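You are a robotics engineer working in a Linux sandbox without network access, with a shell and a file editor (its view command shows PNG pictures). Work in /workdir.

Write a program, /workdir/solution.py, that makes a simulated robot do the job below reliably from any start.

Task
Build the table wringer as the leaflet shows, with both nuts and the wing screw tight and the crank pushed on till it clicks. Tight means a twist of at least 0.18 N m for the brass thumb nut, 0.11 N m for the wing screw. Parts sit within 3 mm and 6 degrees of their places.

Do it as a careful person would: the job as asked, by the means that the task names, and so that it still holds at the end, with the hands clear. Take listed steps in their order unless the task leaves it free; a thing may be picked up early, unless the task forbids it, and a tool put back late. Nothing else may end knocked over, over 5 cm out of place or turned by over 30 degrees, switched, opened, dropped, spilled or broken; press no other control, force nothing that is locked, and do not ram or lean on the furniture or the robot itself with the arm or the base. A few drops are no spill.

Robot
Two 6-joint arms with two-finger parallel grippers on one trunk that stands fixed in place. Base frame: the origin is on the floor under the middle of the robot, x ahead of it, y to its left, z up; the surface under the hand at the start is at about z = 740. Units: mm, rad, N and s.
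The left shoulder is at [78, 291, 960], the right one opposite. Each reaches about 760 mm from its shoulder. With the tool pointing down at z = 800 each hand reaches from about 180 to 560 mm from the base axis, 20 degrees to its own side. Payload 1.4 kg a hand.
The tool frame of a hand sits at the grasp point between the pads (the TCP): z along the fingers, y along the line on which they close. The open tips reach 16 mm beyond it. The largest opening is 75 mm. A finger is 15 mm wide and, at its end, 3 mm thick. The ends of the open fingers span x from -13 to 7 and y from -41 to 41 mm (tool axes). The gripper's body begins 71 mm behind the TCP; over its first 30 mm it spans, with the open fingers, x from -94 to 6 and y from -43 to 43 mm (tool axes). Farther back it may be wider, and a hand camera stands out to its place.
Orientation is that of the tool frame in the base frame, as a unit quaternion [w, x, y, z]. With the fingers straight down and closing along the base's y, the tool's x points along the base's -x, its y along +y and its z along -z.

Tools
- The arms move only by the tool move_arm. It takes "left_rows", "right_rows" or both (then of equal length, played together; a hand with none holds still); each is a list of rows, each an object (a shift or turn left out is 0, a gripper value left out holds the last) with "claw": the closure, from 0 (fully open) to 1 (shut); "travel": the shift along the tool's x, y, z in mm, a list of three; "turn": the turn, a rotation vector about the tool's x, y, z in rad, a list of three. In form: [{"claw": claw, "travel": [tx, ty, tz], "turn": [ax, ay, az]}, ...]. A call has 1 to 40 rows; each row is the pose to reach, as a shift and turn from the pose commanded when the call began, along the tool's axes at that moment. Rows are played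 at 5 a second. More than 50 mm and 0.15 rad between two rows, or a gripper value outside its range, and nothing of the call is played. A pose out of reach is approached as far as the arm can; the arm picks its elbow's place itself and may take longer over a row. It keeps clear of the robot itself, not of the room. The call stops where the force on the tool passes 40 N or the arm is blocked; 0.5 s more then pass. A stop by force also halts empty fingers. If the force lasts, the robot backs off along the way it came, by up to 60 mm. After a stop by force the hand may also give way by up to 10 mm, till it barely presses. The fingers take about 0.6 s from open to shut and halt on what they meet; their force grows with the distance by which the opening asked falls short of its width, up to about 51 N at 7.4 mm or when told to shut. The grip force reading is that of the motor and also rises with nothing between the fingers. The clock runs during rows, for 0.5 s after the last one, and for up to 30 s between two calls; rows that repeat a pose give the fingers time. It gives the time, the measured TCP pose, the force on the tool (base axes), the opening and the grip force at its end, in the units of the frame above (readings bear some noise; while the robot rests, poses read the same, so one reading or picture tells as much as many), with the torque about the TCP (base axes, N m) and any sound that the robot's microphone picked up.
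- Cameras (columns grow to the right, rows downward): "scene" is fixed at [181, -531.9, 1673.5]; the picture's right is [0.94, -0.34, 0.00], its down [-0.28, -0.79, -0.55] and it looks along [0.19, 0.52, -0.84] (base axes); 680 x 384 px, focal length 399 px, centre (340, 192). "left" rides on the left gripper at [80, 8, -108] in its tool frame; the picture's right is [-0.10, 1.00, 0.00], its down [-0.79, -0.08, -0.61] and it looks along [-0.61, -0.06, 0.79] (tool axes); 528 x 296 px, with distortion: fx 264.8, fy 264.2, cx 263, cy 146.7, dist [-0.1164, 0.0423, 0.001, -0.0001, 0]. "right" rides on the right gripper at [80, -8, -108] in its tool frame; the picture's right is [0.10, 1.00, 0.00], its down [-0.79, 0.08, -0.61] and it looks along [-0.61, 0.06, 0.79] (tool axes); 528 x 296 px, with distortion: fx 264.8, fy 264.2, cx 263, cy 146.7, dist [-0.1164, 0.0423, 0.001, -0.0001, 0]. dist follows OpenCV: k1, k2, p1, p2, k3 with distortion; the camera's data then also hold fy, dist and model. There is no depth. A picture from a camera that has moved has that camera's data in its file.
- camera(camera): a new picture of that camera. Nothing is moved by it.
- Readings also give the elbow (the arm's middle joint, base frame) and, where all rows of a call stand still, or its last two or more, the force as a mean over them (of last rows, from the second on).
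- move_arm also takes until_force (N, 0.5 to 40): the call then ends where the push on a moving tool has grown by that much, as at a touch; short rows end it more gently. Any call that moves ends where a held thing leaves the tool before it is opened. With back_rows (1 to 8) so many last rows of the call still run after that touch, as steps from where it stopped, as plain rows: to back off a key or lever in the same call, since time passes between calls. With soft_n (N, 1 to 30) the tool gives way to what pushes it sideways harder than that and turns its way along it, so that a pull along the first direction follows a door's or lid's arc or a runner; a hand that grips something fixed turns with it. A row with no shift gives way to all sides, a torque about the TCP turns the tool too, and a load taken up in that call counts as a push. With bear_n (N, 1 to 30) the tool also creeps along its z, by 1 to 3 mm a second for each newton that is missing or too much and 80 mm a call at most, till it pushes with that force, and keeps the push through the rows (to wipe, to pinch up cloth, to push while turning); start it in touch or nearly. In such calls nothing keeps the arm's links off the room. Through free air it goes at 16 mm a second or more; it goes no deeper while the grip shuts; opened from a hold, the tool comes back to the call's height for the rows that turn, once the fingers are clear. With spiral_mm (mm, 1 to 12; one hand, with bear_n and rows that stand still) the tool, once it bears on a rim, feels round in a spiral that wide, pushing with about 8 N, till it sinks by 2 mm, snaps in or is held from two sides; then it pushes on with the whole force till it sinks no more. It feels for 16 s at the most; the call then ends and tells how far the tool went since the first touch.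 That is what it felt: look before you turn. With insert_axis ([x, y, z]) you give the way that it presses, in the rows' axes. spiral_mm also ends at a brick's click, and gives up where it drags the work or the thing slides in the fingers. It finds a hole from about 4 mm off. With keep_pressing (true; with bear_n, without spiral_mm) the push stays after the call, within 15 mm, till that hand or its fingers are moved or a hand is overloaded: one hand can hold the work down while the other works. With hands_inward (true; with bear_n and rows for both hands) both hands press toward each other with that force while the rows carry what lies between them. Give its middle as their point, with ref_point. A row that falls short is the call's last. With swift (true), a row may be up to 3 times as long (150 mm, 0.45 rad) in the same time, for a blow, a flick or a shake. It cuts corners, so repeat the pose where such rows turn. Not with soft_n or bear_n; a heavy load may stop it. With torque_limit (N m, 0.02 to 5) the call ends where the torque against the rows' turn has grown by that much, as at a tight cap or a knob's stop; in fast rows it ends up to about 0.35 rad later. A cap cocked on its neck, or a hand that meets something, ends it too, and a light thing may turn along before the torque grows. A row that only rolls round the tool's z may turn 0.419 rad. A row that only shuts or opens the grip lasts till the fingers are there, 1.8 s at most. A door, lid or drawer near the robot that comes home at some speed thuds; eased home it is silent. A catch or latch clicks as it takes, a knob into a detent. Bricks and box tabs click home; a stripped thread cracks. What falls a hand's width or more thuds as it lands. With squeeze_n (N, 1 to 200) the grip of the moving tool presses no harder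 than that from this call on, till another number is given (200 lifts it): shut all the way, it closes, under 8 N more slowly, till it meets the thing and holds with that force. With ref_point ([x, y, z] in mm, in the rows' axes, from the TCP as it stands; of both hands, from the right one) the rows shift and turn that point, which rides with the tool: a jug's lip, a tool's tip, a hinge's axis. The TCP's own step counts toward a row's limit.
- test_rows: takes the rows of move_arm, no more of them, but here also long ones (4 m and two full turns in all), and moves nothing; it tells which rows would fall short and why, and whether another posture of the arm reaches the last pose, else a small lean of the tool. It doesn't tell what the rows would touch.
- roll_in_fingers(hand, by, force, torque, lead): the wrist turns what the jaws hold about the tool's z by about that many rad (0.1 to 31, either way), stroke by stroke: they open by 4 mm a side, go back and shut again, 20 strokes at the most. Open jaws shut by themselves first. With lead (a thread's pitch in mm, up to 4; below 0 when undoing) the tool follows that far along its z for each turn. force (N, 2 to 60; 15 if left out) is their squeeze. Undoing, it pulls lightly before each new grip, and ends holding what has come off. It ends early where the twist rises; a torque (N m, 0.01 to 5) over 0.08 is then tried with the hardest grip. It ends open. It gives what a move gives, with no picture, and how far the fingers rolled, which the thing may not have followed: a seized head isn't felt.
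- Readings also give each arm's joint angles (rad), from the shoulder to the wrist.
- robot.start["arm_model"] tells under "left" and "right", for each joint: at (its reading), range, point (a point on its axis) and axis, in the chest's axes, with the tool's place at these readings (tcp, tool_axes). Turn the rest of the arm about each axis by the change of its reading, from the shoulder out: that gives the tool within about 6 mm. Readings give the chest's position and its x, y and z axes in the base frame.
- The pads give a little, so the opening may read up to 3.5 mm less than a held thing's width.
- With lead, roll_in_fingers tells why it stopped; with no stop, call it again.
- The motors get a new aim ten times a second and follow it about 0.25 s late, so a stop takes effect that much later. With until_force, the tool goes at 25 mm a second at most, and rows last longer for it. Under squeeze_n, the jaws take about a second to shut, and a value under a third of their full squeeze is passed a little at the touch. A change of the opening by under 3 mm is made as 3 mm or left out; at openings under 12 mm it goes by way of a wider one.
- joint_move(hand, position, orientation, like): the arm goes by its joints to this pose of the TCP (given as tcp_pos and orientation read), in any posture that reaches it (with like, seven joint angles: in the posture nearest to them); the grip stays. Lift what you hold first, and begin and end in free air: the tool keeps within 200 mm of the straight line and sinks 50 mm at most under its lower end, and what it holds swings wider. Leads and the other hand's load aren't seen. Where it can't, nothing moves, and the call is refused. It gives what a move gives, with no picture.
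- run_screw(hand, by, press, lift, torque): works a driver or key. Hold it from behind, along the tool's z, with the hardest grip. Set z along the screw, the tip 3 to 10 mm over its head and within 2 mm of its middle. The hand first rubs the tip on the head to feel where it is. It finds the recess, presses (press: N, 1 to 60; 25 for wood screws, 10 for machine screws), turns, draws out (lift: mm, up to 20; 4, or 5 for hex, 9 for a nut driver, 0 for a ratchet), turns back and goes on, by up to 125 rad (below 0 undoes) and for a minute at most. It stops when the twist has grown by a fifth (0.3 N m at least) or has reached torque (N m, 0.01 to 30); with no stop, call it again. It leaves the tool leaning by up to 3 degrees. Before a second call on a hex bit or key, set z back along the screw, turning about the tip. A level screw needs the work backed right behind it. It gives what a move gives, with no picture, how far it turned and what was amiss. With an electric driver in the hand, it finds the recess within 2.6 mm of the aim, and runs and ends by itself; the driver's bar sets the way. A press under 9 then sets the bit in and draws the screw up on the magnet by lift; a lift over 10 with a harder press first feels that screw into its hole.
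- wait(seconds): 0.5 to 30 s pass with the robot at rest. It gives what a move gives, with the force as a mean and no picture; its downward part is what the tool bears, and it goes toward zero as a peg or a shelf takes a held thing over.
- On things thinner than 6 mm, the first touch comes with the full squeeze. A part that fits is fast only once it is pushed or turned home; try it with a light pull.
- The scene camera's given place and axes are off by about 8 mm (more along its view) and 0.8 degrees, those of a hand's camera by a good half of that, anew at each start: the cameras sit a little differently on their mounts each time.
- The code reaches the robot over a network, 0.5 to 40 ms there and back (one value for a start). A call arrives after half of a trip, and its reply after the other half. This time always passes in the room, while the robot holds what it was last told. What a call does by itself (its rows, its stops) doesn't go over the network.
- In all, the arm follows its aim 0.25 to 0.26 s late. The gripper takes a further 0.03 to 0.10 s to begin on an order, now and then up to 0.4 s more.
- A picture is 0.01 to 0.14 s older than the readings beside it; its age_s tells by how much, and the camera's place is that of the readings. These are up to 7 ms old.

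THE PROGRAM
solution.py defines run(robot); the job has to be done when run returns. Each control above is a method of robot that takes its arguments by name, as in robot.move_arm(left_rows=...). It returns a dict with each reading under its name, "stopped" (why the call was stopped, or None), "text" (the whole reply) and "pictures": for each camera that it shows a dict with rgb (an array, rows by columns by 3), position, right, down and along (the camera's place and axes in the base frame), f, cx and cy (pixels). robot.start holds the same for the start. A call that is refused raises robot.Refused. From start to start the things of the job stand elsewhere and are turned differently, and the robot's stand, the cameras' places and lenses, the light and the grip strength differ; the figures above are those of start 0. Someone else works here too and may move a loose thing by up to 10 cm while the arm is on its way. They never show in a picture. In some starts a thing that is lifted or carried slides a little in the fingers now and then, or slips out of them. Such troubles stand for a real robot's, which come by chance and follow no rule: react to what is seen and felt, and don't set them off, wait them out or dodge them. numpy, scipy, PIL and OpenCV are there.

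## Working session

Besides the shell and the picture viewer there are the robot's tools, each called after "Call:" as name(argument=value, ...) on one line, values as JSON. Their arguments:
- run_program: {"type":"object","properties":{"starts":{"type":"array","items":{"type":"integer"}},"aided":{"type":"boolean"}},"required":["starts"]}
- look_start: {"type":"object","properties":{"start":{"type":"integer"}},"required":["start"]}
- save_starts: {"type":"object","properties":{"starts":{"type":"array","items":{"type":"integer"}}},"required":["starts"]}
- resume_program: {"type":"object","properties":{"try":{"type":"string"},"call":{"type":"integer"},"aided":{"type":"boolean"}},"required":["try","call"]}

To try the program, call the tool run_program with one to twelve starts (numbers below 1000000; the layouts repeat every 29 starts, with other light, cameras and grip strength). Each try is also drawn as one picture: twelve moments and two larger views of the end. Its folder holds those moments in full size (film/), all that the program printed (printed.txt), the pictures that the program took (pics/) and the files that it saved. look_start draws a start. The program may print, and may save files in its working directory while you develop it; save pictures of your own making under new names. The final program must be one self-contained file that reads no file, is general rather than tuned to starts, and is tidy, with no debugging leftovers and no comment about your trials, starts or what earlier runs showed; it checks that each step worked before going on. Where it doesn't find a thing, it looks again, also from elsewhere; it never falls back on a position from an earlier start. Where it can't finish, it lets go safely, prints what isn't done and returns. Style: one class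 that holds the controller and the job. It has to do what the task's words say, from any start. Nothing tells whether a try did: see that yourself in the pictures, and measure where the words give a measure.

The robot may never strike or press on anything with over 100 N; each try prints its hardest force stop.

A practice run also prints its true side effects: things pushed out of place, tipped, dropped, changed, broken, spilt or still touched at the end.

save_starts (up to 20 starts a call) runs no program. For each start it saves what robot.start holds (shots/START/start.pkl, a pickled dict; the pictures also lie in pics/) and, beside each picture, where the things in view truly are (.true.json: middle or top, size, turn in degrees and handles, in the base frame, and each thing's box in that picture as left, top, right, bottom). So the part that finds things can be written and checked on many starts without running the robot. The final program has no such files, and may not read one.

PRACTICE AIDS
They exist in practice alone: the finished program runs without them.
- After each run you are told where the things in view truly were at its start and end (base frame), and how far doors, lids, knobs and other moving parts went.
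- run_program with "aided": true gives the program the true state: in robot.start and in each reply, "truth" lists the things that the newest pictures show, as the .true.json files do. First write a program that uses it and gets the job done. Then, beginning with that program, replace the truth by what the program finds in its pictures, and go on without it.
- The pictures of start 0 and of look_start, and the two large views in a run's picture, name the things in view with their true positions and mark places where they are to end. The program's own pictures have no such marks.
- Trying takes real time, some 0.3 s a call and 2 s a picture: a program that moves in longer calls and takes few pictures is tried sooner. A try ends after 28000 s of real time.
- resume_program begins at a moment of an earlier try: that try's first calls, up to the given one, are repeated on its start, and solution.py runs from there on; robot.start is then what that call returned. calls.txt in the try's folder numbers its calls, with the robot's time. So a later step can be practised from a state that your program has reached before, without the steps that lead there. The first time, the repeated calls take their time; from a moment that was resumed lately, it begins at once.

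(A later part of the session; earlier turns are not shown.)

```bash
cd /workdir; cat src/e_parts.py src/fz_grips.py
```

```text
# ---------------------------------------------------------------------------------------------
# The wringer. Its x runs along the rollers to the crank, its front is at -y. The origin of each
# part is in the middle of its underside; that of a roller, crank or screw is on its axis.

SIGNS = (1, -1)
STUDS = ((100.0, -16.5), (-100.0, 16.5))
PIN_X, PIN_Y = 60.0, 57.6


def frame_shape():
    pieces = [box(-124.6, 115, -69.3, 69.3, 1, 12, "green"),
              prism([(-24, 12), (24, 12), (14, 97.7), (-14, 97.7)], "x", -123, -119.4, "red")]
    for stud in STUDS:
        pieces += [rod(stud, "z", 173, 213.5, 3.7, "steel"),
                   rod(stud, "z", 213.5, 217.5, 3.7, "steel", 2.2)]
    for s in SIGNS:
        pieces.append(prism([(-49.3, 12), (49.3, 12), (26.6, 56), (-26.6, 56)], "x",
                            s * 92.5, s * 107.5, "green"))
        for t in SIGNS:
            pin, tip = (s * PIN_X, t * PIN_Y), 91.5 if t > 0 else 110.5
            post = [(t * 6.9, 56), (t * 26.6, 56), (t * 26.6, 173), (t * 10.8, 173), (t * 6.9, 167.3)]
            pieces += [prism(post, "x", s * 92.5, s * 107.5, "green"),
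                       rod(pin, "z", 12, 86, 5.6, "green"), rod(pin, "z", 86, tip, 4, "steel"),
                       rod(pin, "z", tip, tip + 5.4, 4, "steel", 2.8)]
    return solid(pieces, 4)


def slider_shape(x, y, core, prongs, stuff):
    """A bearing or pressure block: a core between two flanges, each with two prongs."""
    pieces = [box(-8.95, 8.95, -5.55, 5.55, *core, stuff)]
    for s in SIGNS:
        pieces.append(box(s * 8.95, s * x, -y, y, *core, stuff))
        pieces += [box(s * 8.95, s * x, t * 7.25, t * y, *prongs, stuff) for t in SIGNS]
    return solid(pieces, 1.5)


def pan_shape():
    floor = [(s * x, t * y) for s, t, order in ((1, 1, 1), (-1, 1, -1), (-1, -1, 1), (1, -1, -1))
             for x, y in ((88.8, 45), (84, 49.9))[::order]]
    pieces = [prism(floor, "z", 0, 2, "white")]
    for s in SIGNS:
        for low, high, stuff in ((0, 19.9, "wall"), (19.9, 20, "rim")):
            pieces += [box(-84, 84, s * 47.2, s * 49.9, low, high, stuff),
                       box(s * 86.1, s * 88.8, -45, 45, low, high, stuff)]
    return solid(pieces, 4)


def roller_shape(long_end, stuff):
    return solid([rod((0, 0), "x", -85.4, 85.4, 22, stuff), rod((0, 0), "x", -115.6, -85.4, 6, "steel"),
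                  rod((0, 0), "x", 85.4, long_end, 6, "steel")])


def spring_shape():
    bow = ((0, 20.6), (20, 19.2), (45, 13.6), (80, 8.3), (117.8, 8.3))
    pieces = [box(s * 115.3, s * 117.8, -6, 6, 0, 5.8, "blue") for s in SIGNS]
    pieces += [prism([(s * a, b), (s * c, d), (s * c, d - 2.5), (s * a, b - 2.5)], "y", -6, 6, "blue")
               for s in SIGNS for (a, b), (c, d) in zip(bow, bow[1:])]
    return solid(pieces)


def screw_shape():
    wing = [box(-23.9, 23.9, -2.3, 2.3, 44.13, 59.57, "black"),
            box(-23.9, 23.9, -5.57, 5.57, 47.4, 56.3, "black")]
    wing += [rod((s * 2.3, z), "x", -22.9, 22.9, 3.3, "black") for s in SIGNS for z in (47.4, 56.3)]
    return solid(wing + [rod((0, 0), "z", 40.3, 57.5, 7.8, "black"), rod((0, 0), "z", 2, 40.3, 3.85, "steel"),
                         rod((0, 0), "z", 0, 2, 2.3, "steel", 3.85)], 1.5, rocking=5 * DEG)


def crank_shape():
    return solid([rod((0, 0), "x", 0, 21.4, 11.7, "red"), rod((0, 0), "x", -0.02, 0.01, 6.9, "hole"),
                  box(12.1, 18.7, 9, 65.4, -7.4, 7.4, "red"),
                  rod((60, 0), "x", 18.7, 25.7, 5, "beech", 12), rod((60, 0), "x", 25.7, 66, 12, "beech"),
                  rod((60, 0), "x", 66, 69, 12, "beech", 10.5)], 2)


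SHAPES = {
    "frame": frame_shape(),
    "pan": pan_shape(),
    "bearing": slider_shape(12.6, 14, (0, 15.8), (15.8, 21.3), "brass"),
    "wooden roller": roller_shape(137, "beech"),
    "top roller": roller_shape(115.6, "white"),
    "block": slider_shape(12.4, 13.6, (7.3, 25.9), (0, 7.3), "black"),
    "spring": spring_shape(),
    "beam": solid([box(-114, 114, -27, 27, 0, 16, "red"), rod((0, 0), "z", 16, 20.1, 10.4, "brass"),
                   hole((0, 0), 20.1, 4.45)] + [hole(stud, 16, 4.45) for stud in STUDS]),
    "collar": solid([rod((0, 0), "z", 0, 12, 9.5, "steel"), hole((0, 0), 12, 4.3)], 1.5),
    "nut": solid([rod((0, 0), "z", 5.2, 17, 13.35, "brass"), hole((0, 0), 17, 4.15)], 1.5),
    "screw": screw_shape(),
    "board": solid([box(-80, 80, -25, 25, 0, 12, "wood")]
                   + [hole((s * PIN_X, 0), 12, 4.7) for s in SIGNS]),
    "guide": solid([rod((0, 0), "z", 0, 22, 10.1, "yellow"), hole((0, 0), 22, 4.4)], 1.5),
    "crank": crank_shape(),
    "holder": solid([box(-21.7, 21.7, -21.7, 21.7, 0, 37.5, "wood"), hole((0, 0), 37.5, 4.85)], 2),
    "cradle": solid([box(-82, 82, -72, 72, 0, 8, "wood")]
                    + [box(-75, 75, s * y - 3, s * y + 3, 8, 15, "wood")
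                       for s in SIGNS for y in (21, 61)], 4),
    "leaflet": solid([prism([(0, 5), (150, 265), (152, 264), (2, 4)], "y", -211, 211, "paper")], 8),
}
# How a thing lies on the table, where it does not stand on its origin; on what else it may lie.
LYING = {"wooden roller": shift(0, 0, 22), "top roller": shift(0, 0, 22), "crank": shift(0, 0, 11.9),
         "screw": shift(0, 40, 7.8) @ spin("x", 90 * DEG)}
SUPPORTS = {"wooden roller": ("cradle", 8), "top roller": ("cradle", 8), "board": ("holder", 37.5)}
# Into how many like sectors a turn about the vertical divides; 0 for round things.
FOLDS = {"frame": 1, "wooden roller": 1, "screw": 1, "crank": 1, "leaflet": 1, "holder": 4,
         "collar": 0, "nut": 0, "guide": 0}


@lru_cache(None)
def skin(kind, step=9):
    """Points spread evenly over a thing."""
    model = SHAPES[kind]
    step = min(model.radius / 3, step)
    points = np.stack(grid(*(np.linspace(a, b, int((b - a) / step) + 2)
                             for a, b in zip(model.low, model.high))), 1)
    return points[abs(distance(model, points) + step / 6) < step / 2]


# ---------------------------------------------------------------------------------------------
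# How each part may be gripped, and where it belongs.

def grips(points, yaws, tilts, width, depths=(9,), leans=(0,), best=10):
    """Tool poses in a part's axes that pinch it at a depth beyond the TCP; angles in degrees."""
    k, yaw, tilt, lean, depth = grid(range(len(points)), yaws, tilts, leans, depths)
    at = np.array(points, float)[k]
    poses = (shift(at) @ spin("z", yaw * DEG) @ spin("x", lean * DEG) @ spin("y", -tilt * DEG)
             @ DOWN @ shift(0, 0, -depth))
    return Record(poses=poses, width=width, tilts=tilt, leans=lean, costs=(
        ((tilt - best) / 45) ** 2 + (at[:, 0] / 50) ** 2 + abs(lean) / 30 + (depth - depths[0]) / 4))


def joined(*sets):
    return Record(width=sets[0].width, **{key: np.concatenate([vars(one)[key] for one in sets])
                                          for key in ("poses", "tilts", "leans", "costs")})


def clear_of_crank(choice, opening, back=0):
    """Those of some tool poses at which the fingers, drawn back along x, are clear of the crank."""
    balls = hand_balls("left", opening)
    centres = apply(shift(back, 0, 0) @ choice.poses, balls[:, :3])
    gaps = distance(SHAPES["crank"], centres.reshape(-1, 3)).reshape(len(centres), -1) - balls[:, 3]
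    return Record(**{key: value[gaps.min(1) > 2] if np.ndim(value) else value
                     for key, value in vars(choice).items()})


def pushes():
    """Tool poses in the crank's axes that put the edge of the shut fingertips on the end of its hub."""
    side, slope, roll = grid(np.arange(-120, 121, 20), np.arange(15, 76, 10), np.arange(0, 360, 30))
    turns = spin("x", side * DEG) @ spin("z", -slope * DEG) @ spin("y", -90 * DEG) @ spin("z", roll * DEG)
    tips = (1, 0, 16) - np.clip(4 * turns[:, 0, :3], -1, 1) * (5.5, 2.8, 0)
    return clear_of_crank(Record(poses=shift(21.4, 0, 0) @ turns @ shift(-tips), costs=slope / 60), 0, 4)


PUSHES = pushes()
TILTS = (-30, -20, -10, 0, 10, 20, 30, 38, 45)
ROLLER_GRIPS = grips([(x, 0, 0) for x in (-40, -20, 0, 20, 40)], (0, 180), TILTS[1:], 44, (4, 9, 12))
GRIPS = {
    "pan": grips([(x, 48.6, 13) for x in (-43, -20, 0, 20, 43)], (0, 180), TILTS[1:], 2.7),
    "bearing": grips([(0, 0, 15)], (90,), TILTS, 25.2, best=0),
    "wooden roller": ROLLER_GRIPS,
    "top roller": ROLLER_GRIPS,
    "block": grips([(0, 0, 21)], (90,), TILTS, 24.8),
    "spring": grips([(0, 0, 19)], (0,), TILTS, 12, (6,)),
    "beam": grips([(x, 0, 12) for x in (-20, 0, 20)], (0,), TILTS, 54, (7,)),
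    "collar": grips([(0, 0, 10.5)], (0,), TILTS[1:], 19, (9.5,)),
    "nut": grips([(0, 0, 13)], (0,), TILTS[1:], 26.7, (7,)),
    "screw": grips([(0, 0, 51.5)], (90,), (-90, -70, -50, -42, 0, 42, 50, 70, 90), 49, (12,), best=0),
    "board": joined(
        grips([(x, 0, 10.5) for x in (-40, -20, 0, 20, 40)], (0,), TILTS[1:], 50, (9.5,)),
        *(grips([(x, 0, 6) for x in (-15, 0, 15)], (0,), (0, 15, 30, 45), 50, (depth,), (-lean, lean))
          for lean, depth in ((25, 2), (32, -1)))),
    "guide": grips([(0, 0, 15)], (0,), TILTS, 20.2, (7,)),
    "crank": clear_of_crank(grips([(15.4, y, 0) for y in range(21, 42, 4)], (90, -90),
                                  (-45, -38) + TILTS + (50,), 7.5, (9, 12)), 16),
}


def tugs(points, opening, depths=(7, 10, 13)):
    return grips(points, range(0, 360, 15), (-30, -20, -10, 0, 15, 30, 40, 45, 49, 52, 55),
                 opening, depths)


def ring(radius, z):
    return [(0, 0, z), (radius, 0, z), (-radius, 0, z), (0, radius, z), (0, -radius, z)]


# Rough holds on things as they lie, for those that are out of the reach of all proper grips. The
# flat ones are not pinched, but drawn along under the fingertips.
TUGS = {
    "pan": tugs([(x, y, 13) for s in SIGNS for x, y in ((87.5 * s, 0), (0, 48.6 * s))], 30),
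    "bearing": tugs(ring(5, 13), 52), "block": tugs(ring(5, 20), 52), "nut": tugs(ring(4, 13), 45),
    "collar": tugs(ring(3, 10), 38), "guide": tugs(ring(3, 16), 40),
    "spring": tugs([(x, 0, 12) for x in (-45, 0, 45)], 34, (10, 13)),
    "screw": tugs([(0, 10, 7.8), (0, -8, 7.8)], 74, (11, 13)),
    "crank": tugs([(10, 0, 12), (15, 30, 12), (45, 60, 12)], 48),
    "beam": tugs([(x, y, 23) for x in (-70, -30, 30, 70) for y in (-15, 0, 15)], 24, (16,)),
    "board": tugs([(x, y, 19) for x in (-40, -20, 0, 20, 40) for y in (-14, 0, 14)], 24, (16,)),
}
FLAT_THINGS = ("beam", "board")
# What a grip costs that is only a last resort.
POOR = 10

# The motions that leave a part as it was.
HALF_TURNS, ANY_TURN = spin("z", np.array([0, np.pi])), spin("z", np.arange(24) * 15 * DEG)
ROLLS = spin("x", np.array([0, -9, 9, -17, 17, -24, 24, -31, 31]) * DEG)
ALIKE = {"wooden roller": ROLLS, "top roller": ROLLS, "crank": np.eye(4)[None],
         "collar": ANY_TURN, "nut": ANY_TURN, "guide": ANY_TURN}


def seat(kind, x, y, z, touches, free, drops=(0,), rest=0, bias=0, axis=(0, 0, 1)):
    """A part's place in the frame. It may catch at the heights `touches`, is clear of all at the
    height `free`, and may be let go `drops` above its place and `bias` along x from it; a thread
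    holds it up by `rest`."""
    level = np.dot((x, y, z), axis)
    return Record(kind=kind, pose=shift(x, y, z) @ spin("x", -90 * DEG * axis[0]), drops=drops,
                  touches=np.subtract(touches, level), free=free - level, rest=rest,
                  bias=np.array([bias, 0, 0]), axis=np.array(axis, float))


STEPS = [
    [seat("pan", 0, 0, 12, (173, 116, 86, 35), 232, (0, 8, 16, 25))],
    [seat("bearing", 100 * s, 0, 56, (173,), 226, (20, 30, 40, 50, 60, 70), bias=s) for s in SIGNS],
    [seat("wooden roller", 0, 0, 78, (179, 99), 232, (0, 8))],
    [seat("top roller", 0, 0, 122, (179,), 232)],
    [seat("block", 100 * s, 0, 122, (173, 165), 226, (12, 18, 26), bias=s) for s in SIGNS],
    [seat("spring", 0, 0, 142, (173, 148), 222)],
    [seat("beam", 0, 0, 173, (217.5,), 232)],
    [seat("collar", *stud, 189, (217.5,), 232) for stud in STUDS],
    [seat("nut", *stud, 201, (217.5,), 232, rest=9) for stud in STUDS],
    [seat("screw", 0, 0, 162, (193.1,), 208, rest=12)],
    [seat("board", 0, PIN_Y, 86, (97,), 112), seat("board", 0, -PIN_Y, 86, (116,), 131)],
    [seat("guide", PIN_X * s, -PIN_Y, 98, (116,), 131) for s in SIGNS],
    [seat("crank", 118.5, 0, 78, (138,), 160, axis=(1, 0, 0))],
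]
# Shifts across the way in, for further tries at a part that catches.
ASIDES = ((0, 0), (0, 0), (2.5, 0), (-2.5, 0))
# Where a threaded part is pinched to be turned, the least width that it has there, the angle after
# which it looks the same to the fingers, and the twist (N m) to which it is brought.
PITCH = 1.25
THREADS = {"nut": Record(height=13, depth=7, opening=42, least=21, sector=5 * DEG, twist=0.3),
           "screw": Record(height=51.5, depth=7, opening=64, least=10, sector=90 * DEG, twist=0.25)}

# The frame is too heavy to be carried or dragged, but one end of it can be lifted and swung round.
# From these stations (x, yaw and a range of y) the arms reach all of its seats.
STATIONS = np.array([flat(x, y, yaw * DEG) for x, yaws, first, last in (
    (350, (35, 215), -140, 10), (350, (46, 226), -140, 120), (350, (55, 235), -180, 220),
    (364, (28,), -130, 240), (378, (34, 214), -130, 10), (378, (45, 225), -180, 240),
    (378, (55, 64, 235, 244), -180, 70), (406, (35, 215), 30, 240), (406, (46, 226), -180, 10),
    (406, (57, 237), -180, 70), (436, (50, 230), -200, -150), (436, (35, 215), 130, 240))
    for yaw in yaws for y in range(first, last + 1, 25)])
CHEEKS = np.array([(100.0, 0, 0), (-100.0, 0, 0)])
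CHEEK_GRIPS = (grips([(100, 17 * s, 158) for s in SIGNS], (90, -90), (0, 20, 35), 15),
               grips([(100, 0, 158)], (0, 180), (0, 20, 35), 53.2))
HEAVE = 30
FOOTPRINT, WORK_ZONE = (-124.6, 115, 69.3), (-155, 205, 100)
FIXTURES = ("leaflet", "cradle", "holder")


def apart(poses, others):
    """For two stacks of the frame's poses, how far its two cheeks have to go from one to the other."""
    a, b = ((apply(T, CHEEKS) @ (1, 1j, 0)).astype("c8") for T in (poses, others))
    return abs(a[:, None, 0] - b[:, 0]) + abs(a[:, None, 1] - b[:, 1])


def swinging(end, angle, shares):
    """The frame's motion while one end swings; it turns on the leading corner of the other."""
    x, y = np.where(end > 0, FOOTPRINT[0], FOOTPRINT[1]), 55 * end * np.sign(angle)
    return about(np.stack([x, y, 0 * x], -1), spin("z", angle * shares))


def thing_at(kind, pose):
    return Record(kind=kind, model=SHAPES[kind], pose=pose, hand=None, seat=None, sits=False,
                  lost=False, unsure=False)


# The things to be found, the larger ones first, and the first views of each hand.
GROUPS = [{"beam": 1, "pan": 1, "wooden roller": 1, "spring": 1}, {"top roller": 1},
          {"board": 2, "crank": 1},
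          {"holder": 1, "screw": 1, "block": 2, "bearing": 2, "nut": 2, "guide": 2, "collar": 2}]
VIEWS = [(240, 480, 1020, 20, 3), (330, 480, 1060, 15, 15), (330, 400, 1025, 85, 0),
         (330, 200, 1025, 60, 0), (330, 120, 1060, -15, 15), (240, 130, 1020, -20, 3),
         (330, 330, 1025, -80, 0), (300, 520, 1020, -60, 0)]


CELLS = np.stack(grid(np.arange(170, 730, 20), np.arange(-720, 721, 20), TABLE + 8), 1)
```

```bash
cd /workdir; cat src/n_job.py
```

```text
    # -- putting parts in -----------------------------------------------------------------------

    def bring(self, thing, goal):
        """Picks a thing up with a grip that suits its goal, if need be by way of other places."""
        for _ in range(8):
            if not self.handy(thing):
                thing.lost = not thing.seat
                raise Setback(f"the {thing.kind} is out of reach")
            if not thing.seat and self.pick_cost(thing) > POOR and self.rough_hold(thing):
                self.tug(thing)
                continue
            leg = self.plan(thing, goal)[0]
            self.pick(thing, leg)
            if leg.end is goal:
                return leg
            self.set_down(thing, leg.end, leg.end.poses[leg.last])
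        raise Setback(f"the {thing.kind} does not get nearer to its place")

    def seat_tool(self, leg, mm):
        """The tool's pose that holds a leg's part at a distance from its seat."""
        return (self.frame.pose @ shift(mm * leg.spot.axis + leg.aside) @ leg.spot.pose @ leg.turn
                @ inv(leg.thing.held))

    def offset(self, leg):
        """The way from the seat to the held part, in the frame's axes."""
        return (inv(self.frame.pose) @ self.tool(leg.hand) @ leg.thing.held - leg.spot.pose)[:3, 3]

    def level(self, leg):
        return self.offset(leg) @ leg.spot.axis

    def advance(self, leg, way, steer=False, step=4, **options):
        """Shifts a part along the frame's axes; the order keeps its lead on the lagging arm.

        Steering also makes up for what the part is off the line into its seat."""
        hand, tool, held = leg.hand, self.tool(leg.hand), leg.thing.held
        motion = shift(self.frame.pose[:3, :3] @ way)
        if steer:
            part, goal = tool @ held, self.seat_tool(leg, self.level(leg)) @ held
            turn = spin("z", 0.6 * yaw_of(goal @ inv(part)) * (leg.thing.model.radius > 70))
            motion = motion @ shift(0.8 * (goal - part)[:3, 3]) @ about(part[:3, 3], turn)
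        here, there = self.aim(hand, np.array([tool, motion @ tool]))
        order = there @ inv(here) @ self.order[hand]
        return self.play(hand, self.line(self.order[hand], [order], step), hold=1, **options)

    def creep(self, leg, axis, mm, steer_above=np.inf, free_above=np.inf):
        """Leads a part down an axis in small steps, to a level; tells whether it got there."""
        levels, step = [self.offset(leg) @ axis], 2.5 if axis[2] else 4.5
        while levels[-1] > mm + 1:
            self.advance(leg, -min(step, levels[-1] - mm + step - 2) * axis, levels[-1] > steer_above)
            levels.append(self.offset(leg) @ axis)
            push = self.reply[leg.hand + "_force"] @ self.frame.pose[:3, :3] @ axis
            patience = 6 if levels[-1] > free_above else 3
            stuck = len(levels) >= patience and levels[-patience] - levels[-1] < 1.5
            if levels[-1] > mm + 1 and (push > 16 or stuck):
                return False
        return True

    def feel(self, leg, mm):
        """Feels round with a part that has caught; tells whether it then got below a level."""
        hand = leg.hand
        self.relax(hand)
        way = -leg.spot.axis @ self.frame.pose[:3, :3].T @ self.tool(hand)[:3, :3]
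        self.play(hand, [self.order[hand]], hold=0, bear_n=7, spiral_mm=5, insert_axis=way.tolist())
        self.order[hand] = self.reading(hand)
        self.shake(hand, 0.4 * DEG)
        return self.level(leg) < mm

    def centre(self, leg):
        """Finds the middle of a roller's play between the cheeks by feel; its ends are out of sight."""
        along, ends = np.array([1.0, 0, 0]), []
        self.advance(leg, (leg.spot.touches[0] - 15 - self.level(leg)) * leg.spot.axis)
        for side, mm in ((1, 7), (-1, 19)):
            self.advance(leg, side * mm * along)
            self.creep(leg, -side * along, -18)
            ends.append(self.offset(leg)[0])
        tool, thing = self.tool(leg.hand), leg.thing
        if ends[0] - ends[1] < 22:
            thing.held = thing.gripped = (inv(tool) @ shift(-np.mean(ends) * self.frame.pose[:3, 0])
                                          @ tool @ thing.held)
        self.advance(leg, 12 * along)

    def line_up(self, leg):
        """Looks at the part and the frame together."""
        pic = self.look(leg.hand)
        self.anchor(pic)
        fit = self.check_load(leg.hand, pic)
        if fit.share < 0.4 and fit.count > 40 and self.level(leg) > leg.spot.touches[0]:
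            raise Setback(f"the {leg.thing.kind} can't be made out in the fingers")
        slid = untwist(leg.thing.held @ leg.thing.grip)
        if norm(slid[:3]) + 40 * norm(slid[3:]) > 6 and not self.feasible(
                leg.hand, np.array([self.seat_tool(leg, mm) for mm in (self.level(leg), leg.drop)]), 0.02):
            raise Setback(f"the {leg.thing.kind} has slid in the fingers")

    def lead_in(self, leg):
        """Leads a part past each point at which it may catch; tells whether it got to its seat."""
        spot, end, seen = leg.spot, leg.drop or leg.spot.rest - 1, np.inf
        touches = [touch for touch in spot.touches if touch > end]
        deep = spot.rest + np.clip(min(spot.touches) - spot.rest - 5.5, 2, 4.5)
        deep = max(min(spot.touches) - 12, leg.drop + 4) if leg.drop else deep
        for touch in touches + [end]:
            last, mm = touch == end, max(touch - 6, end)
            if last:
                leg.aside = spot.bias
            way = self.level(leg) - touch - (5 if last else 9)
            count = int(np.ceil((way - 2) / 20))
            clear = all(self.advance(leg, -way / count * spot.axis, True, 6, until_force=22)
                        for _ in range(count))
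            if clear and touch < seen - 40 and not last:
                seen = touch
                self.line_up(leg)
            limits = (-np.inf, np.inf) if last else (touch + 1, touch + 2)
            if not (clear and self.creep(leg, spot.axis, mm, *limits)):
                if self.level(leg) < deep:
                    break
                if not self.feel(leg, max(mm + 1, deep)):
                    return False
            if "roller" in spot.kind and touch == touches[0]:
                self.centre(leg)
        if self.level(leg) < leg.drop - 5 and leg.drop:
            self.advance(leg, (leg.drop - self.level(leg)) * spot.axis, True)
        return True

    def insert(self, thing, leg, spot):
        """Brings a part into its seat, trying a little aside where it catches, and lets go of it."""
        leg.thing, leg.spot, leg.aside = thing, spot, np.zeros(3)
        leg.turn = inv(leg.end.pose) @ leg.end.ends[leg.last]
        leg.drop = norm((leg.end.poses - leg.end.ends)[leg.last][:3, 3])
        hovers = np.array([self.seat_tool(leg, spot.free + more) for more in (24, 12, 0)])
        self.travel(leg.hand, next((T for T in hovers if self.feasible(leg.hand, T[None], 0.06)), hovers[-1]))
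        self.settle(leg.hand)
        try:
            self.line_up(leg)
            self.advance(leg, np.zeros(3), True)
            for aside in ASIDES:
                leg.aside = (2.5 if "roller" in spot.kind else 1) * np.dot(aside, np.eye(3)[spot.axis == 0])
                if self.lead_in(leg):
                    if spot.kind == "crank":
                        self.relax(leg.hand)
                    pose = self.frame.pose @ shift(spot.rest * spot.axis + leg.aside) @ spot.pose @ (
                        np.eye(4) if spot.kind == "crank" else leg.turn)
                    self.let_go(leg.hand, pose, leg.end.slack)
                    return self.attach(thing, spot, pose)
                self.advance(leg, (spot.touches[0] + 14 - self.level(leg)) * spot.axis, step=6)
                self.settle(leg.hand)
                self.advance(leg, (spot.touches[0] + 12 - self.level(leg)) * spot.axis, True)
            raise Setback(f"the {thing.kind} does not go in")
        except Setback:
            if thing.hand:
                self.mishaps[leg.hand].append(self.seat_tool(leg, leg.drop))
                self.advance(leg, (spot.free - self.level(leg)) * spot.axis, step=8)
            raise

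    def gauge(self, pic, thing, heights):
        """The way from a part's seat to the part, trying some heights; None if it does not show."""
        self.anchor(pic)
        back, others = inv(self.eye(pic)), self.occluders(pic, thing)
        axis = self.frame.pose[:3, :3] @ thing.seat.axis
        turns = np.arange(-45, 45, 5) * DEG if thing.kind == "screw" else 0
        x, y, z, turn = grid((-1.5, 0, 1.5), (-1.5, 0, 1.5), np.arange(-4, 4.1), turns)
        spread, best = np.diag([1.0] * 3 + [(1 / thing.model.radius) ** 2] * 3) + thing.model.slack, (0.6, None)
        for k, height in enumerate(heights):
            T = back @ shift((height - self.height(thing)) * axis) @ thing.pose
            fit = seek(pic, thing.model, T, shift(x, y, z) @ spin("z", turn), spread, others)
            if fit.count >= 12:
                best = max(best, (fit.share - 0.1 * (k > 0), fit), key=lambda b: b[0])
            if best[0] > 0.75:
                break
        if best[1] is None:
            return None
        pose = inv(back) @ best[1].T
        offset = (inv(self.frame.pose) @ pose - thing.seat.pose)[:3, 3]
        thing.pose = (shift((offset @ thing.seat.axis - self.height(thing)) * axis) @ thing.pose
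                      @ spin("z", yaw_of(inv(thing.pose) @ pose) * (thing.kind == "screw")))
        return offset

    def inspect(self, thing, hand, missed=False):
        """Tells whether a part sits in its place; a doubt is settled by views from elsewhere.

        A part that shows nowhere is taken to be hidden in its seat, unless a grip has missed it."""
        spot, verdicts = thing.seat, []
        heights = np.r_[spot.rest, np.arange(spot.rest + 8, spot.touches[0] + 4, 8)]
        points = apply(thing.pose, thing.model.points)
        for view in range(4):
            offset = self.gauge(self.look_at(points) if view else self.look(hand), thing, heights)
            if offset is not None:
                verdicts.append(offset @ spot.axis < spot.rest + 6 and (
                    thing.kind != "pan" or norm(offset[:2]) < 2.4))
                if verdicts[-1] or len(verdicts) > 1:
                    return verdicts[-1]
        if verdicts:
            return False
        thing.lost = True
        self.search(4)
        thing.lost &= missed
        return bool(thing.seat) and not thing.lost

    def turning(self, thing, spot):
        """The hand, the grip and the range of angles with which a nut or screw is best turned."""
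        thread, choices = THREADS[thing.kind], []
        angles = np.arange(144) * 5 * DEG
        for hand, tilt in product(HANDS, (0, 10, 20, 30)):
            grip = grips([(0, 0, thread.height)], (0,), (tilt,), 0, (thread.depth,)).poses[0]
            tools = self.frame.pose @ spot.pose @ spin("z", angles[:72]) @ grip
            good = self.reach(hand, np.stack([tools, shift(0, 0, spot.rest) @ tools])).min(0) > 0.07
            if good.any():
                good[good] = self.clearance(hand, tools[good], thread.opening, [thing], alone=True) > 4
                runs = np.flatnonzero(np.r_[True, ~np.tile(good, 2), True]) - 1
                k = np.diff(runs).argmax()
                low, high = angles[runs[k] + 1], angles[runs[k + 1] - 1]
                arc = min(high - low, np.pi)
                arc -= (arc + 1e-6) % thread.sector - 1e-6
                choices.append(Record(hand=hand, grip=grip, arc=arc, low=(low + high - arc) / 2,
                                      merit=arc / DEG - tilt))
        best = max(choices, key=lambda choice: choice.merit, default=None)
        return best if best and best.arc > 85 * DEG else None

    def tighten(self, thing, spot):
        """Turns a nut or screw down, stroke by stroke, till it resists with the twist asked for."""
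        thread, way = THREADS[thing.kind], self.turning(thing, spot)
        if way is None:
            raise Setback(f"no hand can turn the {thing.kind}")
        hand, middle, high = way.hand, way.low + way.arc / 2, way.low + way.arc + 0.05

        def tools(angles):
            at = shift(thing.pose[:3, 3]) @ spin("z", yaw_of(self.frame.pose) + angles)
            return at @ way.grip

        def arc(a, b, step):
            return self.aim(hand, tools(np.linspace(a, b, int(abs(b - a) / step) + 2)[1:]))

        lifts = np.array([35, 25, 15, 8])
        lift = lifts[np.argmax((self.reach(hand, self.backed(tools(middle), lifts[:, None])) > 0.03) | (lifts == 8))]
        self.travel(hand, self.backed(tools(middle), lift), thread.opening)
        self.settle(hand)
        self.gauge(self.look(hand), thing, [self.height(thing)])
        self.approach(hand, tools(middle), 2, 1, 8)
        angle, friction, held, tight = middle, [], True, False
        for stroke in range(int((self.height(thing) + 6) / PITCH * 2 * np.pi / way.arc)):
            if stroke % 5 == 4:
                self.gauge(self.look(hand), thing, [self.height(thing)])
            start = high - (high - yaw_of(inv(self.frame.pose) @ thing.pose)) % thread.sector
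            self.play(hand, arc(angle, start, 0.26), hold=1, swift=True)
            self.set_fingers(hand, 0, squeeze_n=30)
            angle, held = start, self.width(hand) > thread.least
            if held:
                step = 0.13 if self.height(thing) > 2 else 0.08
                free = self.play(hand, arc(start, way.low, step), hold=0, torque_limit=0.15)
                angle = way.low if free else middle + wrap(yaw_of(self.tool(hand) @ inv(tools(middle))))
                friction += [self.reply[hand + "_torque"][2]] * free
                enough, twists = np.clip(np.median(friction + [0.1]), 0.05, 0.2) + thread.twist, [0]
                while not (tight or free) and angle > way.low - 0.1:
                    angle -= 0.05
                    self.move(hand, tools(angle), hold=1)
                    twists.append(self.reply[hand + "_torque"][2])
                    tight = min(twists[-2:]) >= enough
            self.set_fingers(hand, thread.opening, squeeze_n=200)
            sunk = min(PITCH * (start - angle) / 2 / np.pi, max(self.height(thing), 0))
            thing.pose = shift(0, 0, -sunk) @ thing.pose @ spin("z", angle - start)
            if tight or not held:
                break
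        self.play(hand, arc(angle, middle, 0.11), hold=0)
        self.move(hand, self.backed(tools(middle), lift), 8)
        if not held:
            thing.sits = self.inspect(thing, hand, missed=True)
        if not tight:
            raise Setback(f"the {thing.kind} does not get tight")

    def pushing(self, crank, spot):
        """The best way to push on the crank's hub, as a leg; None if there is none."""
        tools, axis = self.frame.pose @ spot.pose @ PUSHES.poses, self.frame.pose[:3, 0]
        ways, best = shift(np.outer((-2, 30, -45), axis))[:, None] @ tools, (np.inf, None)
        for hand in HANDS:
            margin = self.reach(hand, ways).min(0)
            for k in np.argsort(np.where(margin > 0.04, PUSHES.costs + 2 * np.maximum(
                    1 - margin / 0.25, 0) ** 2, np.inf))[:min((margin > 0.04).sum(), 60)]:
                gap = self.clearance(hand, ways[:2, k], 0, [crank] + self.all_of("wooden roller"), alone=True)
                cost = PUSHES.costs[k] + 2 * max(1 - margin[k] / 0.25, 0) ** 2 + 3 * max(
                    1 - gap.min() / 15, 0) ** 2
                if gap.min() > 4 and cost < best[0]:
                    best = cost, Record(hand=hand, spot=spot, aside=np.zeros(3), turn=np.eye(4), cost=cost,
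                                        thing=Record(held=inv(PUSHES.poses[k]), model=crank.model))
        return best[1]

    def click_home(self, crank, spot):
        """Pushes the crank, which hangs loosely on its shaft, along the shaft till it clicks."""
        leg = self.pushing(crank, spot)
        if leg is None:
            raise Setback("no hand can push the crank home")
        self.travel(leg.hand, self.seat_tool(leg, 30), 0)
        self.settle(leg.hand)
        self.anchor(self.look(leg.hand))
        for _ in range(28):
            if (not self.advance(leg, -4 * spot.axis, True, 3) or self.clicked or self.level(leg) < -14
                    or self.reply[leg.hand + "_force"] @ self.frame.pose[:3, 0] > 33):
                break
        self.move(leg.hand, self.seat_tool(leg, 30), 8)
        crank.sits = self.inspect(crank, leg.hand)
        if not (crank.sits and self.clicked):
            raise Setback("the crank does not click home")

    def height(self, thing):
        """How far a part in the frame is known to be from its seat."""
        return apply(inv(self.frame.pose), thing.pose[:3, 3]) @ thing.seat.axis - (
            thing.seat.pose[:3, 3] @ thing.seat.axis)

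    def install(self, spot):
        """Brings one part to its seat, and sees to it that it sits there."""
        thing = next((thing for thing in self.things if thing.seat is spot), None)
        if thing is None or not (thing.sits or np.isinf(self.pick_cost(thing))):
            thing = thing or min((t for t in self.all_of(spot.kind) if not t.seat), key=self.pick_cost)
            leg, self.clicked = self.bring(thing, self.seating(spot)), False
            self.insert(thing, leg, spot)
            thing.sits = spot.kind == "crank" or self.inspect(thing, leg.hand)
            if not thing.sits:
                raise Setback(f"the {thing.kind} does not sit in its place")
            if not spot.rest and spot.kind != "crank":
                thing.pose = shift(0, 0, -self.height(thing)) @ thing.pose
        if spot.kind in THREADS:
            self.tighten(thing, spot)
        elif spot.kind == "crank" and not self.clicked:
            self.click_home(thing, spot)

    # -- the job --------------------------------------------------------------------------------

    def search(self, tries):
        """Looks for the things that have fallen or were moved, beginning where they were last."""
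        lost = [thing.pose[:3, 3] for thing in self.things if thing.lost]
        if any(map(self.missing, GROUPS)):
            away = norm(CELLS[:, None, :2] - np.array(lost)[:, :2]).min(1) if lost else abs(CELLS[:, 1]) / 8
            self.comb(np.exp(-(away / 110) ** 2) + 0.03 * np.exp(-(away / 350) ** 2), [], tries)

    def recover(self):
        """Puts back what a hand holds, and finds what is lost."""
        for thing in filter(None, self.load.values()):
            self.put_back(thing)
        self.search(12)
        lacking = [kind for group in GROUPS for kind in self.missing(group)]
        if lacking:
            raise Setback("not found: " + ", ".join(lacking))
        self.tell_ends(*self.all_of("wooden roller"))

    def persist(self, action, *arguments, tries=5):
        """Does a step; after a setback it puts things in order and begins the step anew."""
        for attempt in range(1, tries + 1):
            try:
                self.recover()
                return action(*arguments)
            except Setback as setback:
                print(f"Setback: {setback}.")
                if attempt == tries:
                    raise

    def release(self, hand):
        """Puts back what a hand holds; failing that, lowers it on to whatever is under it."""
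        try:
            self.put_back(self.load[hand])
        except Setback:
            if self.load[hand]:
                self.move(hand, shift(0, 0, TABLE - self.tool(hand)[2, 3]) @ self.tool(hand), 5, until_force=15)
                self.let_go(hand, self.tool(hand) @ self.load[hand].held, 10)

    def withdraw(self):
        """Sets down what the hands hold, and takes them out of the way."""
        for hand in sorted(HANDS, key=lambda hand: not self.load[hand]):
            try:
                if self.load[hand]:
                    self.release(hand)
                self.go(hand, PARKED[hand])
            except Setback as setback:
                print(f"The {hand} hand stays where it is: {setback}.")

    def work(self):
        """Does the job, or tells what is left of it."""
        spots = [spot for step in STEPS for spot in step]
        try:
            self.learn_cameras()
            self.survey()
            self.persist(self.place_frame)
            while spots:
                self.persist(self.install, spots[0])
                spots.pop(0)
            print("The wringer is built.")
        except Exception as trouble:
            print(f"Stopped, as {trouble}. Not done: " + ", ".join(spot.kind for spot in spots) + ".")
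        self.withdraw()
```

```bash
cd /workdir; cat src/i_motion.py src/l_hands.py
```

```text
    # -- moving: an order is a pose as the motors read it, all other poses are true ones --------

    def call(self, control, **arguments):
        try:
            self.reply = getattr(self.robot, control)(**arguments)
        except self.robot.Refused as refusal:
            raise Setback(f"a move was refused: {refusal}") from None
        self.clicked |= any(sound in str(self.reply.get("heard")) for sound in ("click", "snap"))
        return self.reply

    def reading(self, hand):
        T = shift(self.reply[hand + "_tcp_pos"])
        T[:3, :3] = Rotation.from_quat(np.roll(self.reply[hand + "_orientation"], -1)).as_matrix()
        return T

    def width(self, hand):
        return self.reply[hand + "_width"]

    def truly(self, hand, order):
        return true_tool(hand, inverse(hand, order)[0], self.errors[hand])

    def tool(self, hand):
        return self.truly(hand, self.reading(hand))

    def aim(self, hand, T, rounds=3):
        """The order that brings the tool to a pose."""
        order = T
        for _ in range(rounds):
            q = inverse(hand, order)[0]
            order = T @ inv(true_tool(hand, q, self.errors[hand])) @ forward(hand, q)
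        return order

    def reach(self, hand, T):
        return inverse(hand, self.aim(hand, T, 1))[1]

    def play(self, hand, orders, opening=None, hold=2, **options):
        """Plays orders as rows; tells whether they ran to their end.

        A row that falls a little short ends a call, and the next call goes on from there."""
        orders = list(orders) + [orders[-1]] * hold
        for _ in range(24):
            steps = untwist(inv(self.order[hand]) @ np.array(orders[:40])).round(6)
            count = int(np.argmax(np.r_[norm(steps[:, 3:]) > 2.3, True]))
            rows = [{"travel": v[:3].tolist(), "turn": v[3:].tolist()} for v in steps[:count]]
            if opening is not None:
                self.opening[hand] = opening
                rows[0]["claw"] = float(1 - opening / OPEN)
            if self.call("move_arm", **{hand + "_rows": rows}, **options)["stopped"]:
                break
            short = re.search(r"\(row (\d+):.*?short by ([\d.]+) mm and ([\d.]+) rad", self.reply["text"])
            count, mm, rad = map(float, short.groups()) if short else (count, 0, 0)
            last, orders = orders[int(count) - 1], orders[int(count):]
            miss = untwist(inv(last) @ self.reading(hand))
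            shares = np.minimum((mm, rad) / (norm(miss.reshape(2, 3)) + 1e-6), 1)
            self.order[hand] = last @ twist(miss * shares.repeat(3))
            if mm > 30 or rad > 0.3 or norm(miss[:3]) > 60:
                break
            if short:
                orders = self.line(self.order[hand], [T for T in orders if not np.allclose(T, last)], 48)
            if not orders:
                return True
        self.order[hand] = self.reading(hand)
        if self.load[hand] and "left the tool" in str(self.reply["stopped"]):
            self.lose(hand)
        return False

    def halted(self, hand):
        return Setback(f"the {hand} hand was stopped: {self.reply['stopped'] or 'it falls short'}")

    def lose(self, hand):
        """Notes that a thing has fallen from the fingers."""
        thing = self.load[hand]
        thing.pose, thing.hand, thing.lost = self.tool(hand) @ thing.held, None, True
        self.load[hand] = None
        raise Setback(f"the {thing.kind} slipped from the fingers")

    def line(self, start, orders, step):
        """Rows from one order through others, at most `step` apart."""
        rows = [start]
        for order, mm in zip(orders, np.broadcast_to(step, len(orders))):
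            v = untwist(inv(rows[-1]) @ order)
            count = max(norm(v[:3]) / mm, norm(v[3:]) / min(0.11, mm / 120), 1)
            rows += list(between(rows[-1], order, int(np.ceil(count))))
        return rows[1:]

    def move(self, hand, poses, step=25.0, **options):
        """Goes straight through one or more poses."""
        orders = self.aim(hand, np.reshape(poses, (-1, 4, 4)))
        return self.play(hand, self.line(self.order[hand], orders, step), **options)

    def settle(self, hand):
        """In free air the reading tells where the order truly leads."""
        reading = self.reading(hand)
        near = norm((reading - self.order[hand])[:3, 3]) < 7
        self.order[hand] = between(self.order[hand], reading, 2)[0] if near else reading

    def relax(self, hand):
        """Takes the strain out of an arm that holds something fixed."""
        self.play(hand, self.line(self.order[hand], [shift(0, 0, -1) @ self.reading(hand)], 6))

    def set_fingers(self, hand, opening, **options):
        self.play(hand, [self.order[hand]], float(np.clip(opening, 0, OPEN)), hold=1, **options)

    def look(self, hand):
        pic = picture(self.robot.camera(camera=hand)["pictures"][hand])
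        pic.hand, pic.q = hand, inverse(hand, pic.given @ inv(self.given[hand]))[0]
        pic.hidden = hand_mask(pic, self.mount[hand], self.width(hand))
        return pic

    # -- clearance and paths --------------------------------------------------------------------

    def balls(self, hand, tools, opening):
        """The centres (for each tool pose) and the radii of the balls round a hand and its arm."""
        own, frames = hand_balls(hand, round(opening)), links(hand, inverse(hand, tools)[0])
        arm = np.stack([apply(frames[link], centre) for link, centre, _ in ARM_BALLS], -2)
        return (np.concatenate([apply(tools, own[:, :3]), arm], -2),
                np.r_[own[:, 3], [radius for *_, radius in ARM_BALLS]])

    def gaps(self, points, but=()):
        """How far points (in groups) are from the things on the table."""
        gap = np.full(points.shape[:-1], FAR)
        low, high = points.min(-2), points.max(-2)
        for thing in self.things:
            if thing.hand or thing.lost or any(thing is other for other in but):
                continue
            corners = apply(thing.pose, thing.model.corners)
            a, b = corners.min(0) - FAR, corners.max(0) + FAR
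            rows = np.flatnonzero(((high > a) & (low < b)).all(-1))
            i, j = np.nonzero(((points[rows] > a) & (points[rows] < b)).all(-1))
            near = rows[i], j
            gap[near] = np.minimum(gap[near], distance(thing.model, apply(inv(thing.pose), points[near])))
        return gap

    def clearance(self, hand, tools, opening, but=(), load=None, alone=False):
        """The least gap round the hand, and what it holds, at each of a stack of poses."""
        centres, radii = self.balls(hand, tools, opening)
        if load:
            centres = np.concatenate([centres, apply(tools @ load.held, skin(load.kind))], 1)
            radii = np.r_[radii, np.zeros(len(skin(load.kind)))]
        x, y, z = np.moveaxis(centres, -1, 0)
        body = np.min([np.maximum(np.maximum(x - 173, z - 872), abs(y) - 500), np.hypot(x - 30, y) - 70,
                       np.maximum(np.hypot(x - 60, abs(y) - 300) - 75, z - 1040)], 0)
        camera = apply(inv(links(hand, inverse(hand, tools)[0])[0]) @ tools, (87, 0, -117))
        floor = (z - radii).min(1) - TABLE
        gap = np.min([(self.gaps(centres, but) - radii).min(1), 3 * (body - radii).min(1),
                      2 * (norm(camera[:, :2]) - 65), floor + 5 * np.clip(floor - 1, 0, 1)], 0)
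        if alone:
            return gap
        others, sizes = self.balls(OTHER[hand], self.tool(OTHER[hand]), OPEN)
        others = others[sizes > 20][None, :, None] - centres[:, None, radii > 20]
        return np.minimum(gap, (norm(others) - 115).min((1, 2)))

    def route(self, hand, goal, wanted):
        """Rows on a clear way to a pose, or None. Two trees of paths grow till they meet."""
        load = self.load[hand]
        opening = self.width(hand) if load else self.opening[hand]
        ends = np.array([self.truly(hand, self.order[hand]), goal])
        room = self.clearance(hand, ends, opening, load=load)
        q = inverse(hand, np.array([self.order[hand], self.aim(hand, goal)]))[0]
        start, end = np.clip(q, -JOINT_LIMITS, JOINT_LIMITS)

        def extend(a, b):
            q = np.linspace(a, b, int(joint_span(a, b) / 18) + 2)[1:]
            tools = true_tool(hand, q, self.errors[hand])
            gap = self.clearance(hand, tools, opening, load=load)
            away = norm(tools[:, None, :3, 3] - ends[:, :3, 3])
            clear = gap >= np.minimum((np.minimum(room, 12) - 2 + 0.15 * away).min(1), wanted)
            return Record(q=q[:np.argmin(np.r_[clear, False])], gap=gap, whole=clear.all())

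        trees, path = ([[start]], [[end]]), [start, end] if extend(start, end).whole else None
        for turn, target in enumerate(self.postures(hand, start, end) if path is None else ()):
            for tree in trees[::1 - 2 * (turn % 2)]:
                chain = tree[np.argmin(joint_span(np.array([c[-1] for c in tree]), target))]
                grown = extend(chain[-1], target)
                if not len(grown.q):
                    break
                target = grown.q[-1 if grown.whole else len(grown.q) * 2 // 3]
                tree.append(chain + [target])
            else:
                if grown.whole:
                    path = trees[0][-1] + trees[1][-1][-2::-1]
                    break
        if path is None:
            return None
        for _ in range(24 * (len(path) > 2)):
            i, j = sorted(self.random.choice(len(path) - 1, 2, replace=False))
            a, b = (path[k] + (path[k + 1] - path[k]) * self.random.random() for k in (i, j))
            if extend(a, b).whole:
                path = path[:i + 1] + [a, b] + path[j + 1:]
        q = np.concatenate([[start]] + [np.linspace(a, b, int(joint_span(a, b) / 12) + 2)[1:]
                                        for a, b in zip(path, path[1:])])
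        return self.pace(hand, q, self.clearance(hand, true_tool(hand, q, self.errors[hand]),
                                                 opening, load=load))

    def postures(self, hand, start, end, count=300):
        """Random joint angles above the way between two postures, the first ones near to it."""
        share = np.clip(self.random.uniform(-0.4, 1.4, (count, 1)), 0, 1)
        spread = np.minimum(0.4 + np.arange(count) / 80, 1.6)[:, None]
        noise = self.random.normal(size=(count, 6)) * spread * (40, 40, 0, 0.2, 0.2, 0.35)
        noise[:, 2] = self.random.uniform(20, 260, count)
        q = inverse(hand, shift(noise[:, :3]) @ forward(hand, start + share * (end - start))
                    @ twist(noise * (0, 0, 0, 1, 1, 1)))[0]
        q[:, 3] = np.minimum(q[:, 3], 1.45)
        return q[inverse(hand, forward(hand, q))[1] > 0.05]

    @staticmethod
    def pace(hand, q, gap):
        """Spreads rows over a path of joint angles, the closer the less room there is."""
        tools = forward(hand, q)
        v = untwist(inv(tools[:-1]) @ tools[1:])
        step = np.clip(1.3 * np.minimum(gap[1:], gap[:-1]), 12, 44)
        rows = np.r_[0, np.cumsum(np.maximum(norm(v[:, :3]) / step, norm(v[:, 3:]) / 0.1) + 1e-6)]
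        at = np.linspace(0, rows[-1], int(rows[-1]) + 2)[1:]
        return forward(hand, np.stack([np.interp(at, rows, joint) for joint in q.T], 1))

    def travel(self, hand, goal, opening=None):
        """Goes to a pose in free air; the other hand makes room first."""
        if norm(self.reading(OTHER[hand])[:3, 3] - PARKED[OTHER[hand]][:3, 3]) > 60:
            self.go(OTHER[hand], PARKED[OTHER[hand]])
        self.go(hand, goal, opening)

    def go(self, hand, goal, opening=None):
        """The fingers narrow as the hand sets out, and widen only where they have room for it."""
        narrow = None if opening is None else min(opening, self.opening[hand])
        self.opening[hand] = self.opening[hand] if narrow is None else narrow
        stop = goal
        if narrow != opening:
            stops = self.backed(goal, np.array([[0], [15], [30], [45]]))
            room = np.min([self.clearance(hand, stops, w) for w in np.linspace(narrow, opening, 7)], 0)
            best = np.argmax(np.where(self.reach(hand, stops) > 0.01, np.minimum(room, 10), -FAR))
            stop = stops[best] if best else goal
        for wanted in (20, 12, 6):
            rows = self.route(hand, stop, wanted)
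            if rows is not None:
                break
        else:
            raise Setback(f"the {hand} hand finds no clear way")
        if not self.play(hand, self.line(self.order[hand], rows, 48), narrow, 2 * (narrow == opening)):
            raise self.halted(hand)
        if narrow != opening:
            self.set_fingers(hand, opening)
        if stop is not goal:
            self.move(hand, goal, 12)

    # -- picking up and putting down ------------------------------------------------------------

    def approach(self, hand, target, tolerance=1.2, tries=3, step=4.0):
        """Goes slowly to a pose, and makes up for what the readings say is missing."""
        if not self.move(hand, target, step, hold=1):
            raise self.halted(hand)
        for _ in range(tries):
            miss = target[:3, 3] - self.tool(hand)[:3, 3]
            if norm(miss) < tolerance:
                break
            self.play(hand, [shift(0.6 * miss * min(1, 4 / norm(miss))) @ self.order[hand]], hold=1)
        if norm((target - self.tool(hand))[:3, 3]) > 10:
            self.mishaps[hand].append(target)
            self.move(hand, self.backed(self.tool(hand), 20), 8)
            raise Setback(f"the {hand} hand does not get to where it was sent")

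    def pick(self, thing, leg):
        hand, width = leg.hand, GRIPS[thing.kind].width
        turn = inv(leg.start.pose) @ leg.start.poses[leg.first]

        def target():
            return thing.pose @ turn @ leg.grip

        openings = np.minimum(width + np.array([24, 17, 10, 7]), OPEN)
        room = [self.clearance(hand, np.array([target(), self.backed(target(), 20)]), w, [thing]).min()
                for w in openings]
        opening = openings[np.argmax(np.minimum(room, 5))]
        self.travel(hand, self.backed(target(), 40), opening)
        self.find_again(thing, hand)
        self.move(hand, self.backed(target(), 16), 12, hold=0)
        self.approach(hand, target(), 1.8, 2)
        self.set_fingers(hand, 0)
        if not width - 4.5 < self.width(hand) < width + 2.5:
            self.set_fingers(hand, opening)
            self.move(hand, self.backed(target(), 40), 10)
            self.doubt(thing, 12, 0.15)
            self.mishaps[hand].append(target())
            raise Setback(f"the grip on the {thing.kind} missed")
        held = inv(self.tool(hand)) @ thing.pose @ turn
        slip = untwist(held @ leg.grip) * (1, 0, 1, 0, 1, 0)
        thing.held = thing.gripped = twist(slip) @ inv(leg.grip)
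        if not thing.seat:
            thing.home = self.resting(thing, thing.pose)
        thing.hand, thing.seat, thing.grip, self.load[hand] = hand, None, leg.grip, thing
        self.move(hand, shift(leg.start.way[1:]) @ target(), [8] + [20] * (len(leg.start.way) - 2))
        self.check_load(hand, self.look(hand))

    def tug(self, thing):
        """Brings a thing that has no proper grip to a better place, by a rough hold."""
        hand, tool = self.rough_hold(thing)
        opening, pressed, grip = TUGS[thing.kind].width, thing.kind in FLAT_THINGS, inv(thing.pose) @ tool
        lift = 60 if thing.model.radius < 70 else 0
        way = self.tug_way(thing, hand, tool, lift)
        self.travel(hand, self.backed(tool, 35), opening)
        self.find_again(thing, hand)
        tool = thing.pose @ grip
        self.move(hand, self.backed(tool, 14), 12, hold=0)
        self.approach(hand, tool, 1.8, 2)
        if pressed:
            tool = shift(0, 0, -5 - self.clearance(hand, tool[None], opening, alone=True)[0]) @ tool
        else:
            self.set_fingers(hand, 0)
        if self.width(hand) > 0.6 or thing.kind == "pan":
            self.move(hand, shift([(0, 0, lift), way + (0, 0, lift), way]) @ tool, (6, 10, 6))
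            thing.pose = shift(way) @ thing.pose
        self.set_fingers(hand, opening)
        self.move(hand, self.backed(self.truly(hand, self.order[hand]), np.array([[15], [70]])), (6, 15))
        thing.lost = True
        self.collect([self.look(hand)])
        self.recover()

    def find_again(self, thing, hand):
        """Measures the thing that a hand is about to take."""
        self.settle(hand)
        self.loosen(thing, 1.5, 1.5 / thing.model.radius)
        if not self.locate(self.look(hand), thing, 0.65, insist=True).good:
            thing.lost = True
            raise Setback(f"the {thing.kind} is not where it was")

    def check_load(self, hand, pic):
        """Finds how the thing sits in the fingers; tells whether it could be made out."""
        thing, back, others = self.load[hand], inv(self.mount[hand]), self.occluders(pic, self.load[hand])
        J = untwist(inv(thing.gripped) @ twist(1e-4 * np.eye(6)) @ thing.gripped).T / 1e-4
        spread = J @ np.diag(np.array([1.5, 0.3, 1.2, 0.012, 0.04, 0.012]) ** 2) @ J.T + thing.model.slack
        fit = fit_edges(pic, thing.model, back @ thing.gripped, spread, others, back @ thing.held,
                        (5, 3, 2.5))
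        for scale in (1, 2):
            if fit.share < 0.85 - 0.1 * scale:
                x, z, turn = grid(np.arange(-9, 9.1, 1.5), np.arange(-4.5, 15.1, 1.5),
                                  np.arange(-15, 15.1, 1.5) * scale / np.clip(thing.model.radius, 40, 60))
                slides = inv(thing.held) @ shift(x, 0, z) @ about((0, 0, 8), spin("y", turn)) @ thing.held
                other = seek(pic, thing.model, back @ thing.held, slides, spread, others)
                if other.share > max(fit.share + 0.15, 0.74):
                    fit, thing.gripped = other, self.mount[hand] @ other.T
        if fit.share > 0.6:
            thing.held = self.mount[hand] @ fit.T
        return fit

    def let_go(self, hand, pose, slack, doubt=(2.0, 0.03)):
        """Opens the fingers and draws back; the thing is then expected at a pose."""
        thing = self.load[hand]
        self.set_fingers(hand, self.width(hand) + slack + 2)
        thing.pose, thing.hand, self.load[hand] = pose, None, None
        self.doubt(thing, *doubt)
        tool = self.truly(hand, self.order[hand])
        self.move(hand, [self.backed(tool, 14), self.backed(tool, 38)], [6, 15], hold=1)
        self.settle(hand)

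    def set_down(self, thing, place, pose):
        """Lays a thing down level; one that has turned too far in the fingers, on its lowest edge."""
        hand = thing.hand
        self.travel(hand, shift(place.way[-1]) @ pose @ thing.grip)
        self.settle(hand)
        self.check_load(hand, self.look(hand))
        target = pose @ inv(thing.held)
        if not self.feasible(hand, np.array([target, self.backed(target, 35)]), 0.01):
            target = pose @ thing.grip
            low = [apply(T, thing.model.corners)[:, 2].min() for T in (pose, target @ thing.held)]
            target = shift(0, 0, max(low[0] - low[1], 0)) @ target
        self.move(hand, shift(0, 0, 12) @ target, 12, hold=0)
        self.move(hand, shift(0, 0, -1) @ target, 4, hold=1)
        self.let_go(hand, place.pose, 10, (3, 0.05))
        self.locate(self.look(hand), thing)

    def feasible(self, hand, tools, margin=0.04):
        """Whether a hand, as it is, can take all of some poses."""
        return (self.reach(hand, tools).min() > margin
                and self.clearance(hand, tools, self.width(hand), alone=True).min() > 0)

    def put_back(self, thing):
        """Sets a thing down where it was taken from, or else on any place that the grip allows."""
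        for place in [thing.home] + self.stopovers(thing):
            for pose in place.poses:
                if self.feasible(thing.hand, shift(place.way) @ pose @ thing.grip):
                    return self.set_down(thing, place, pose)
        raise Setback(f"there is no place to put down the {thing.kind}")
```

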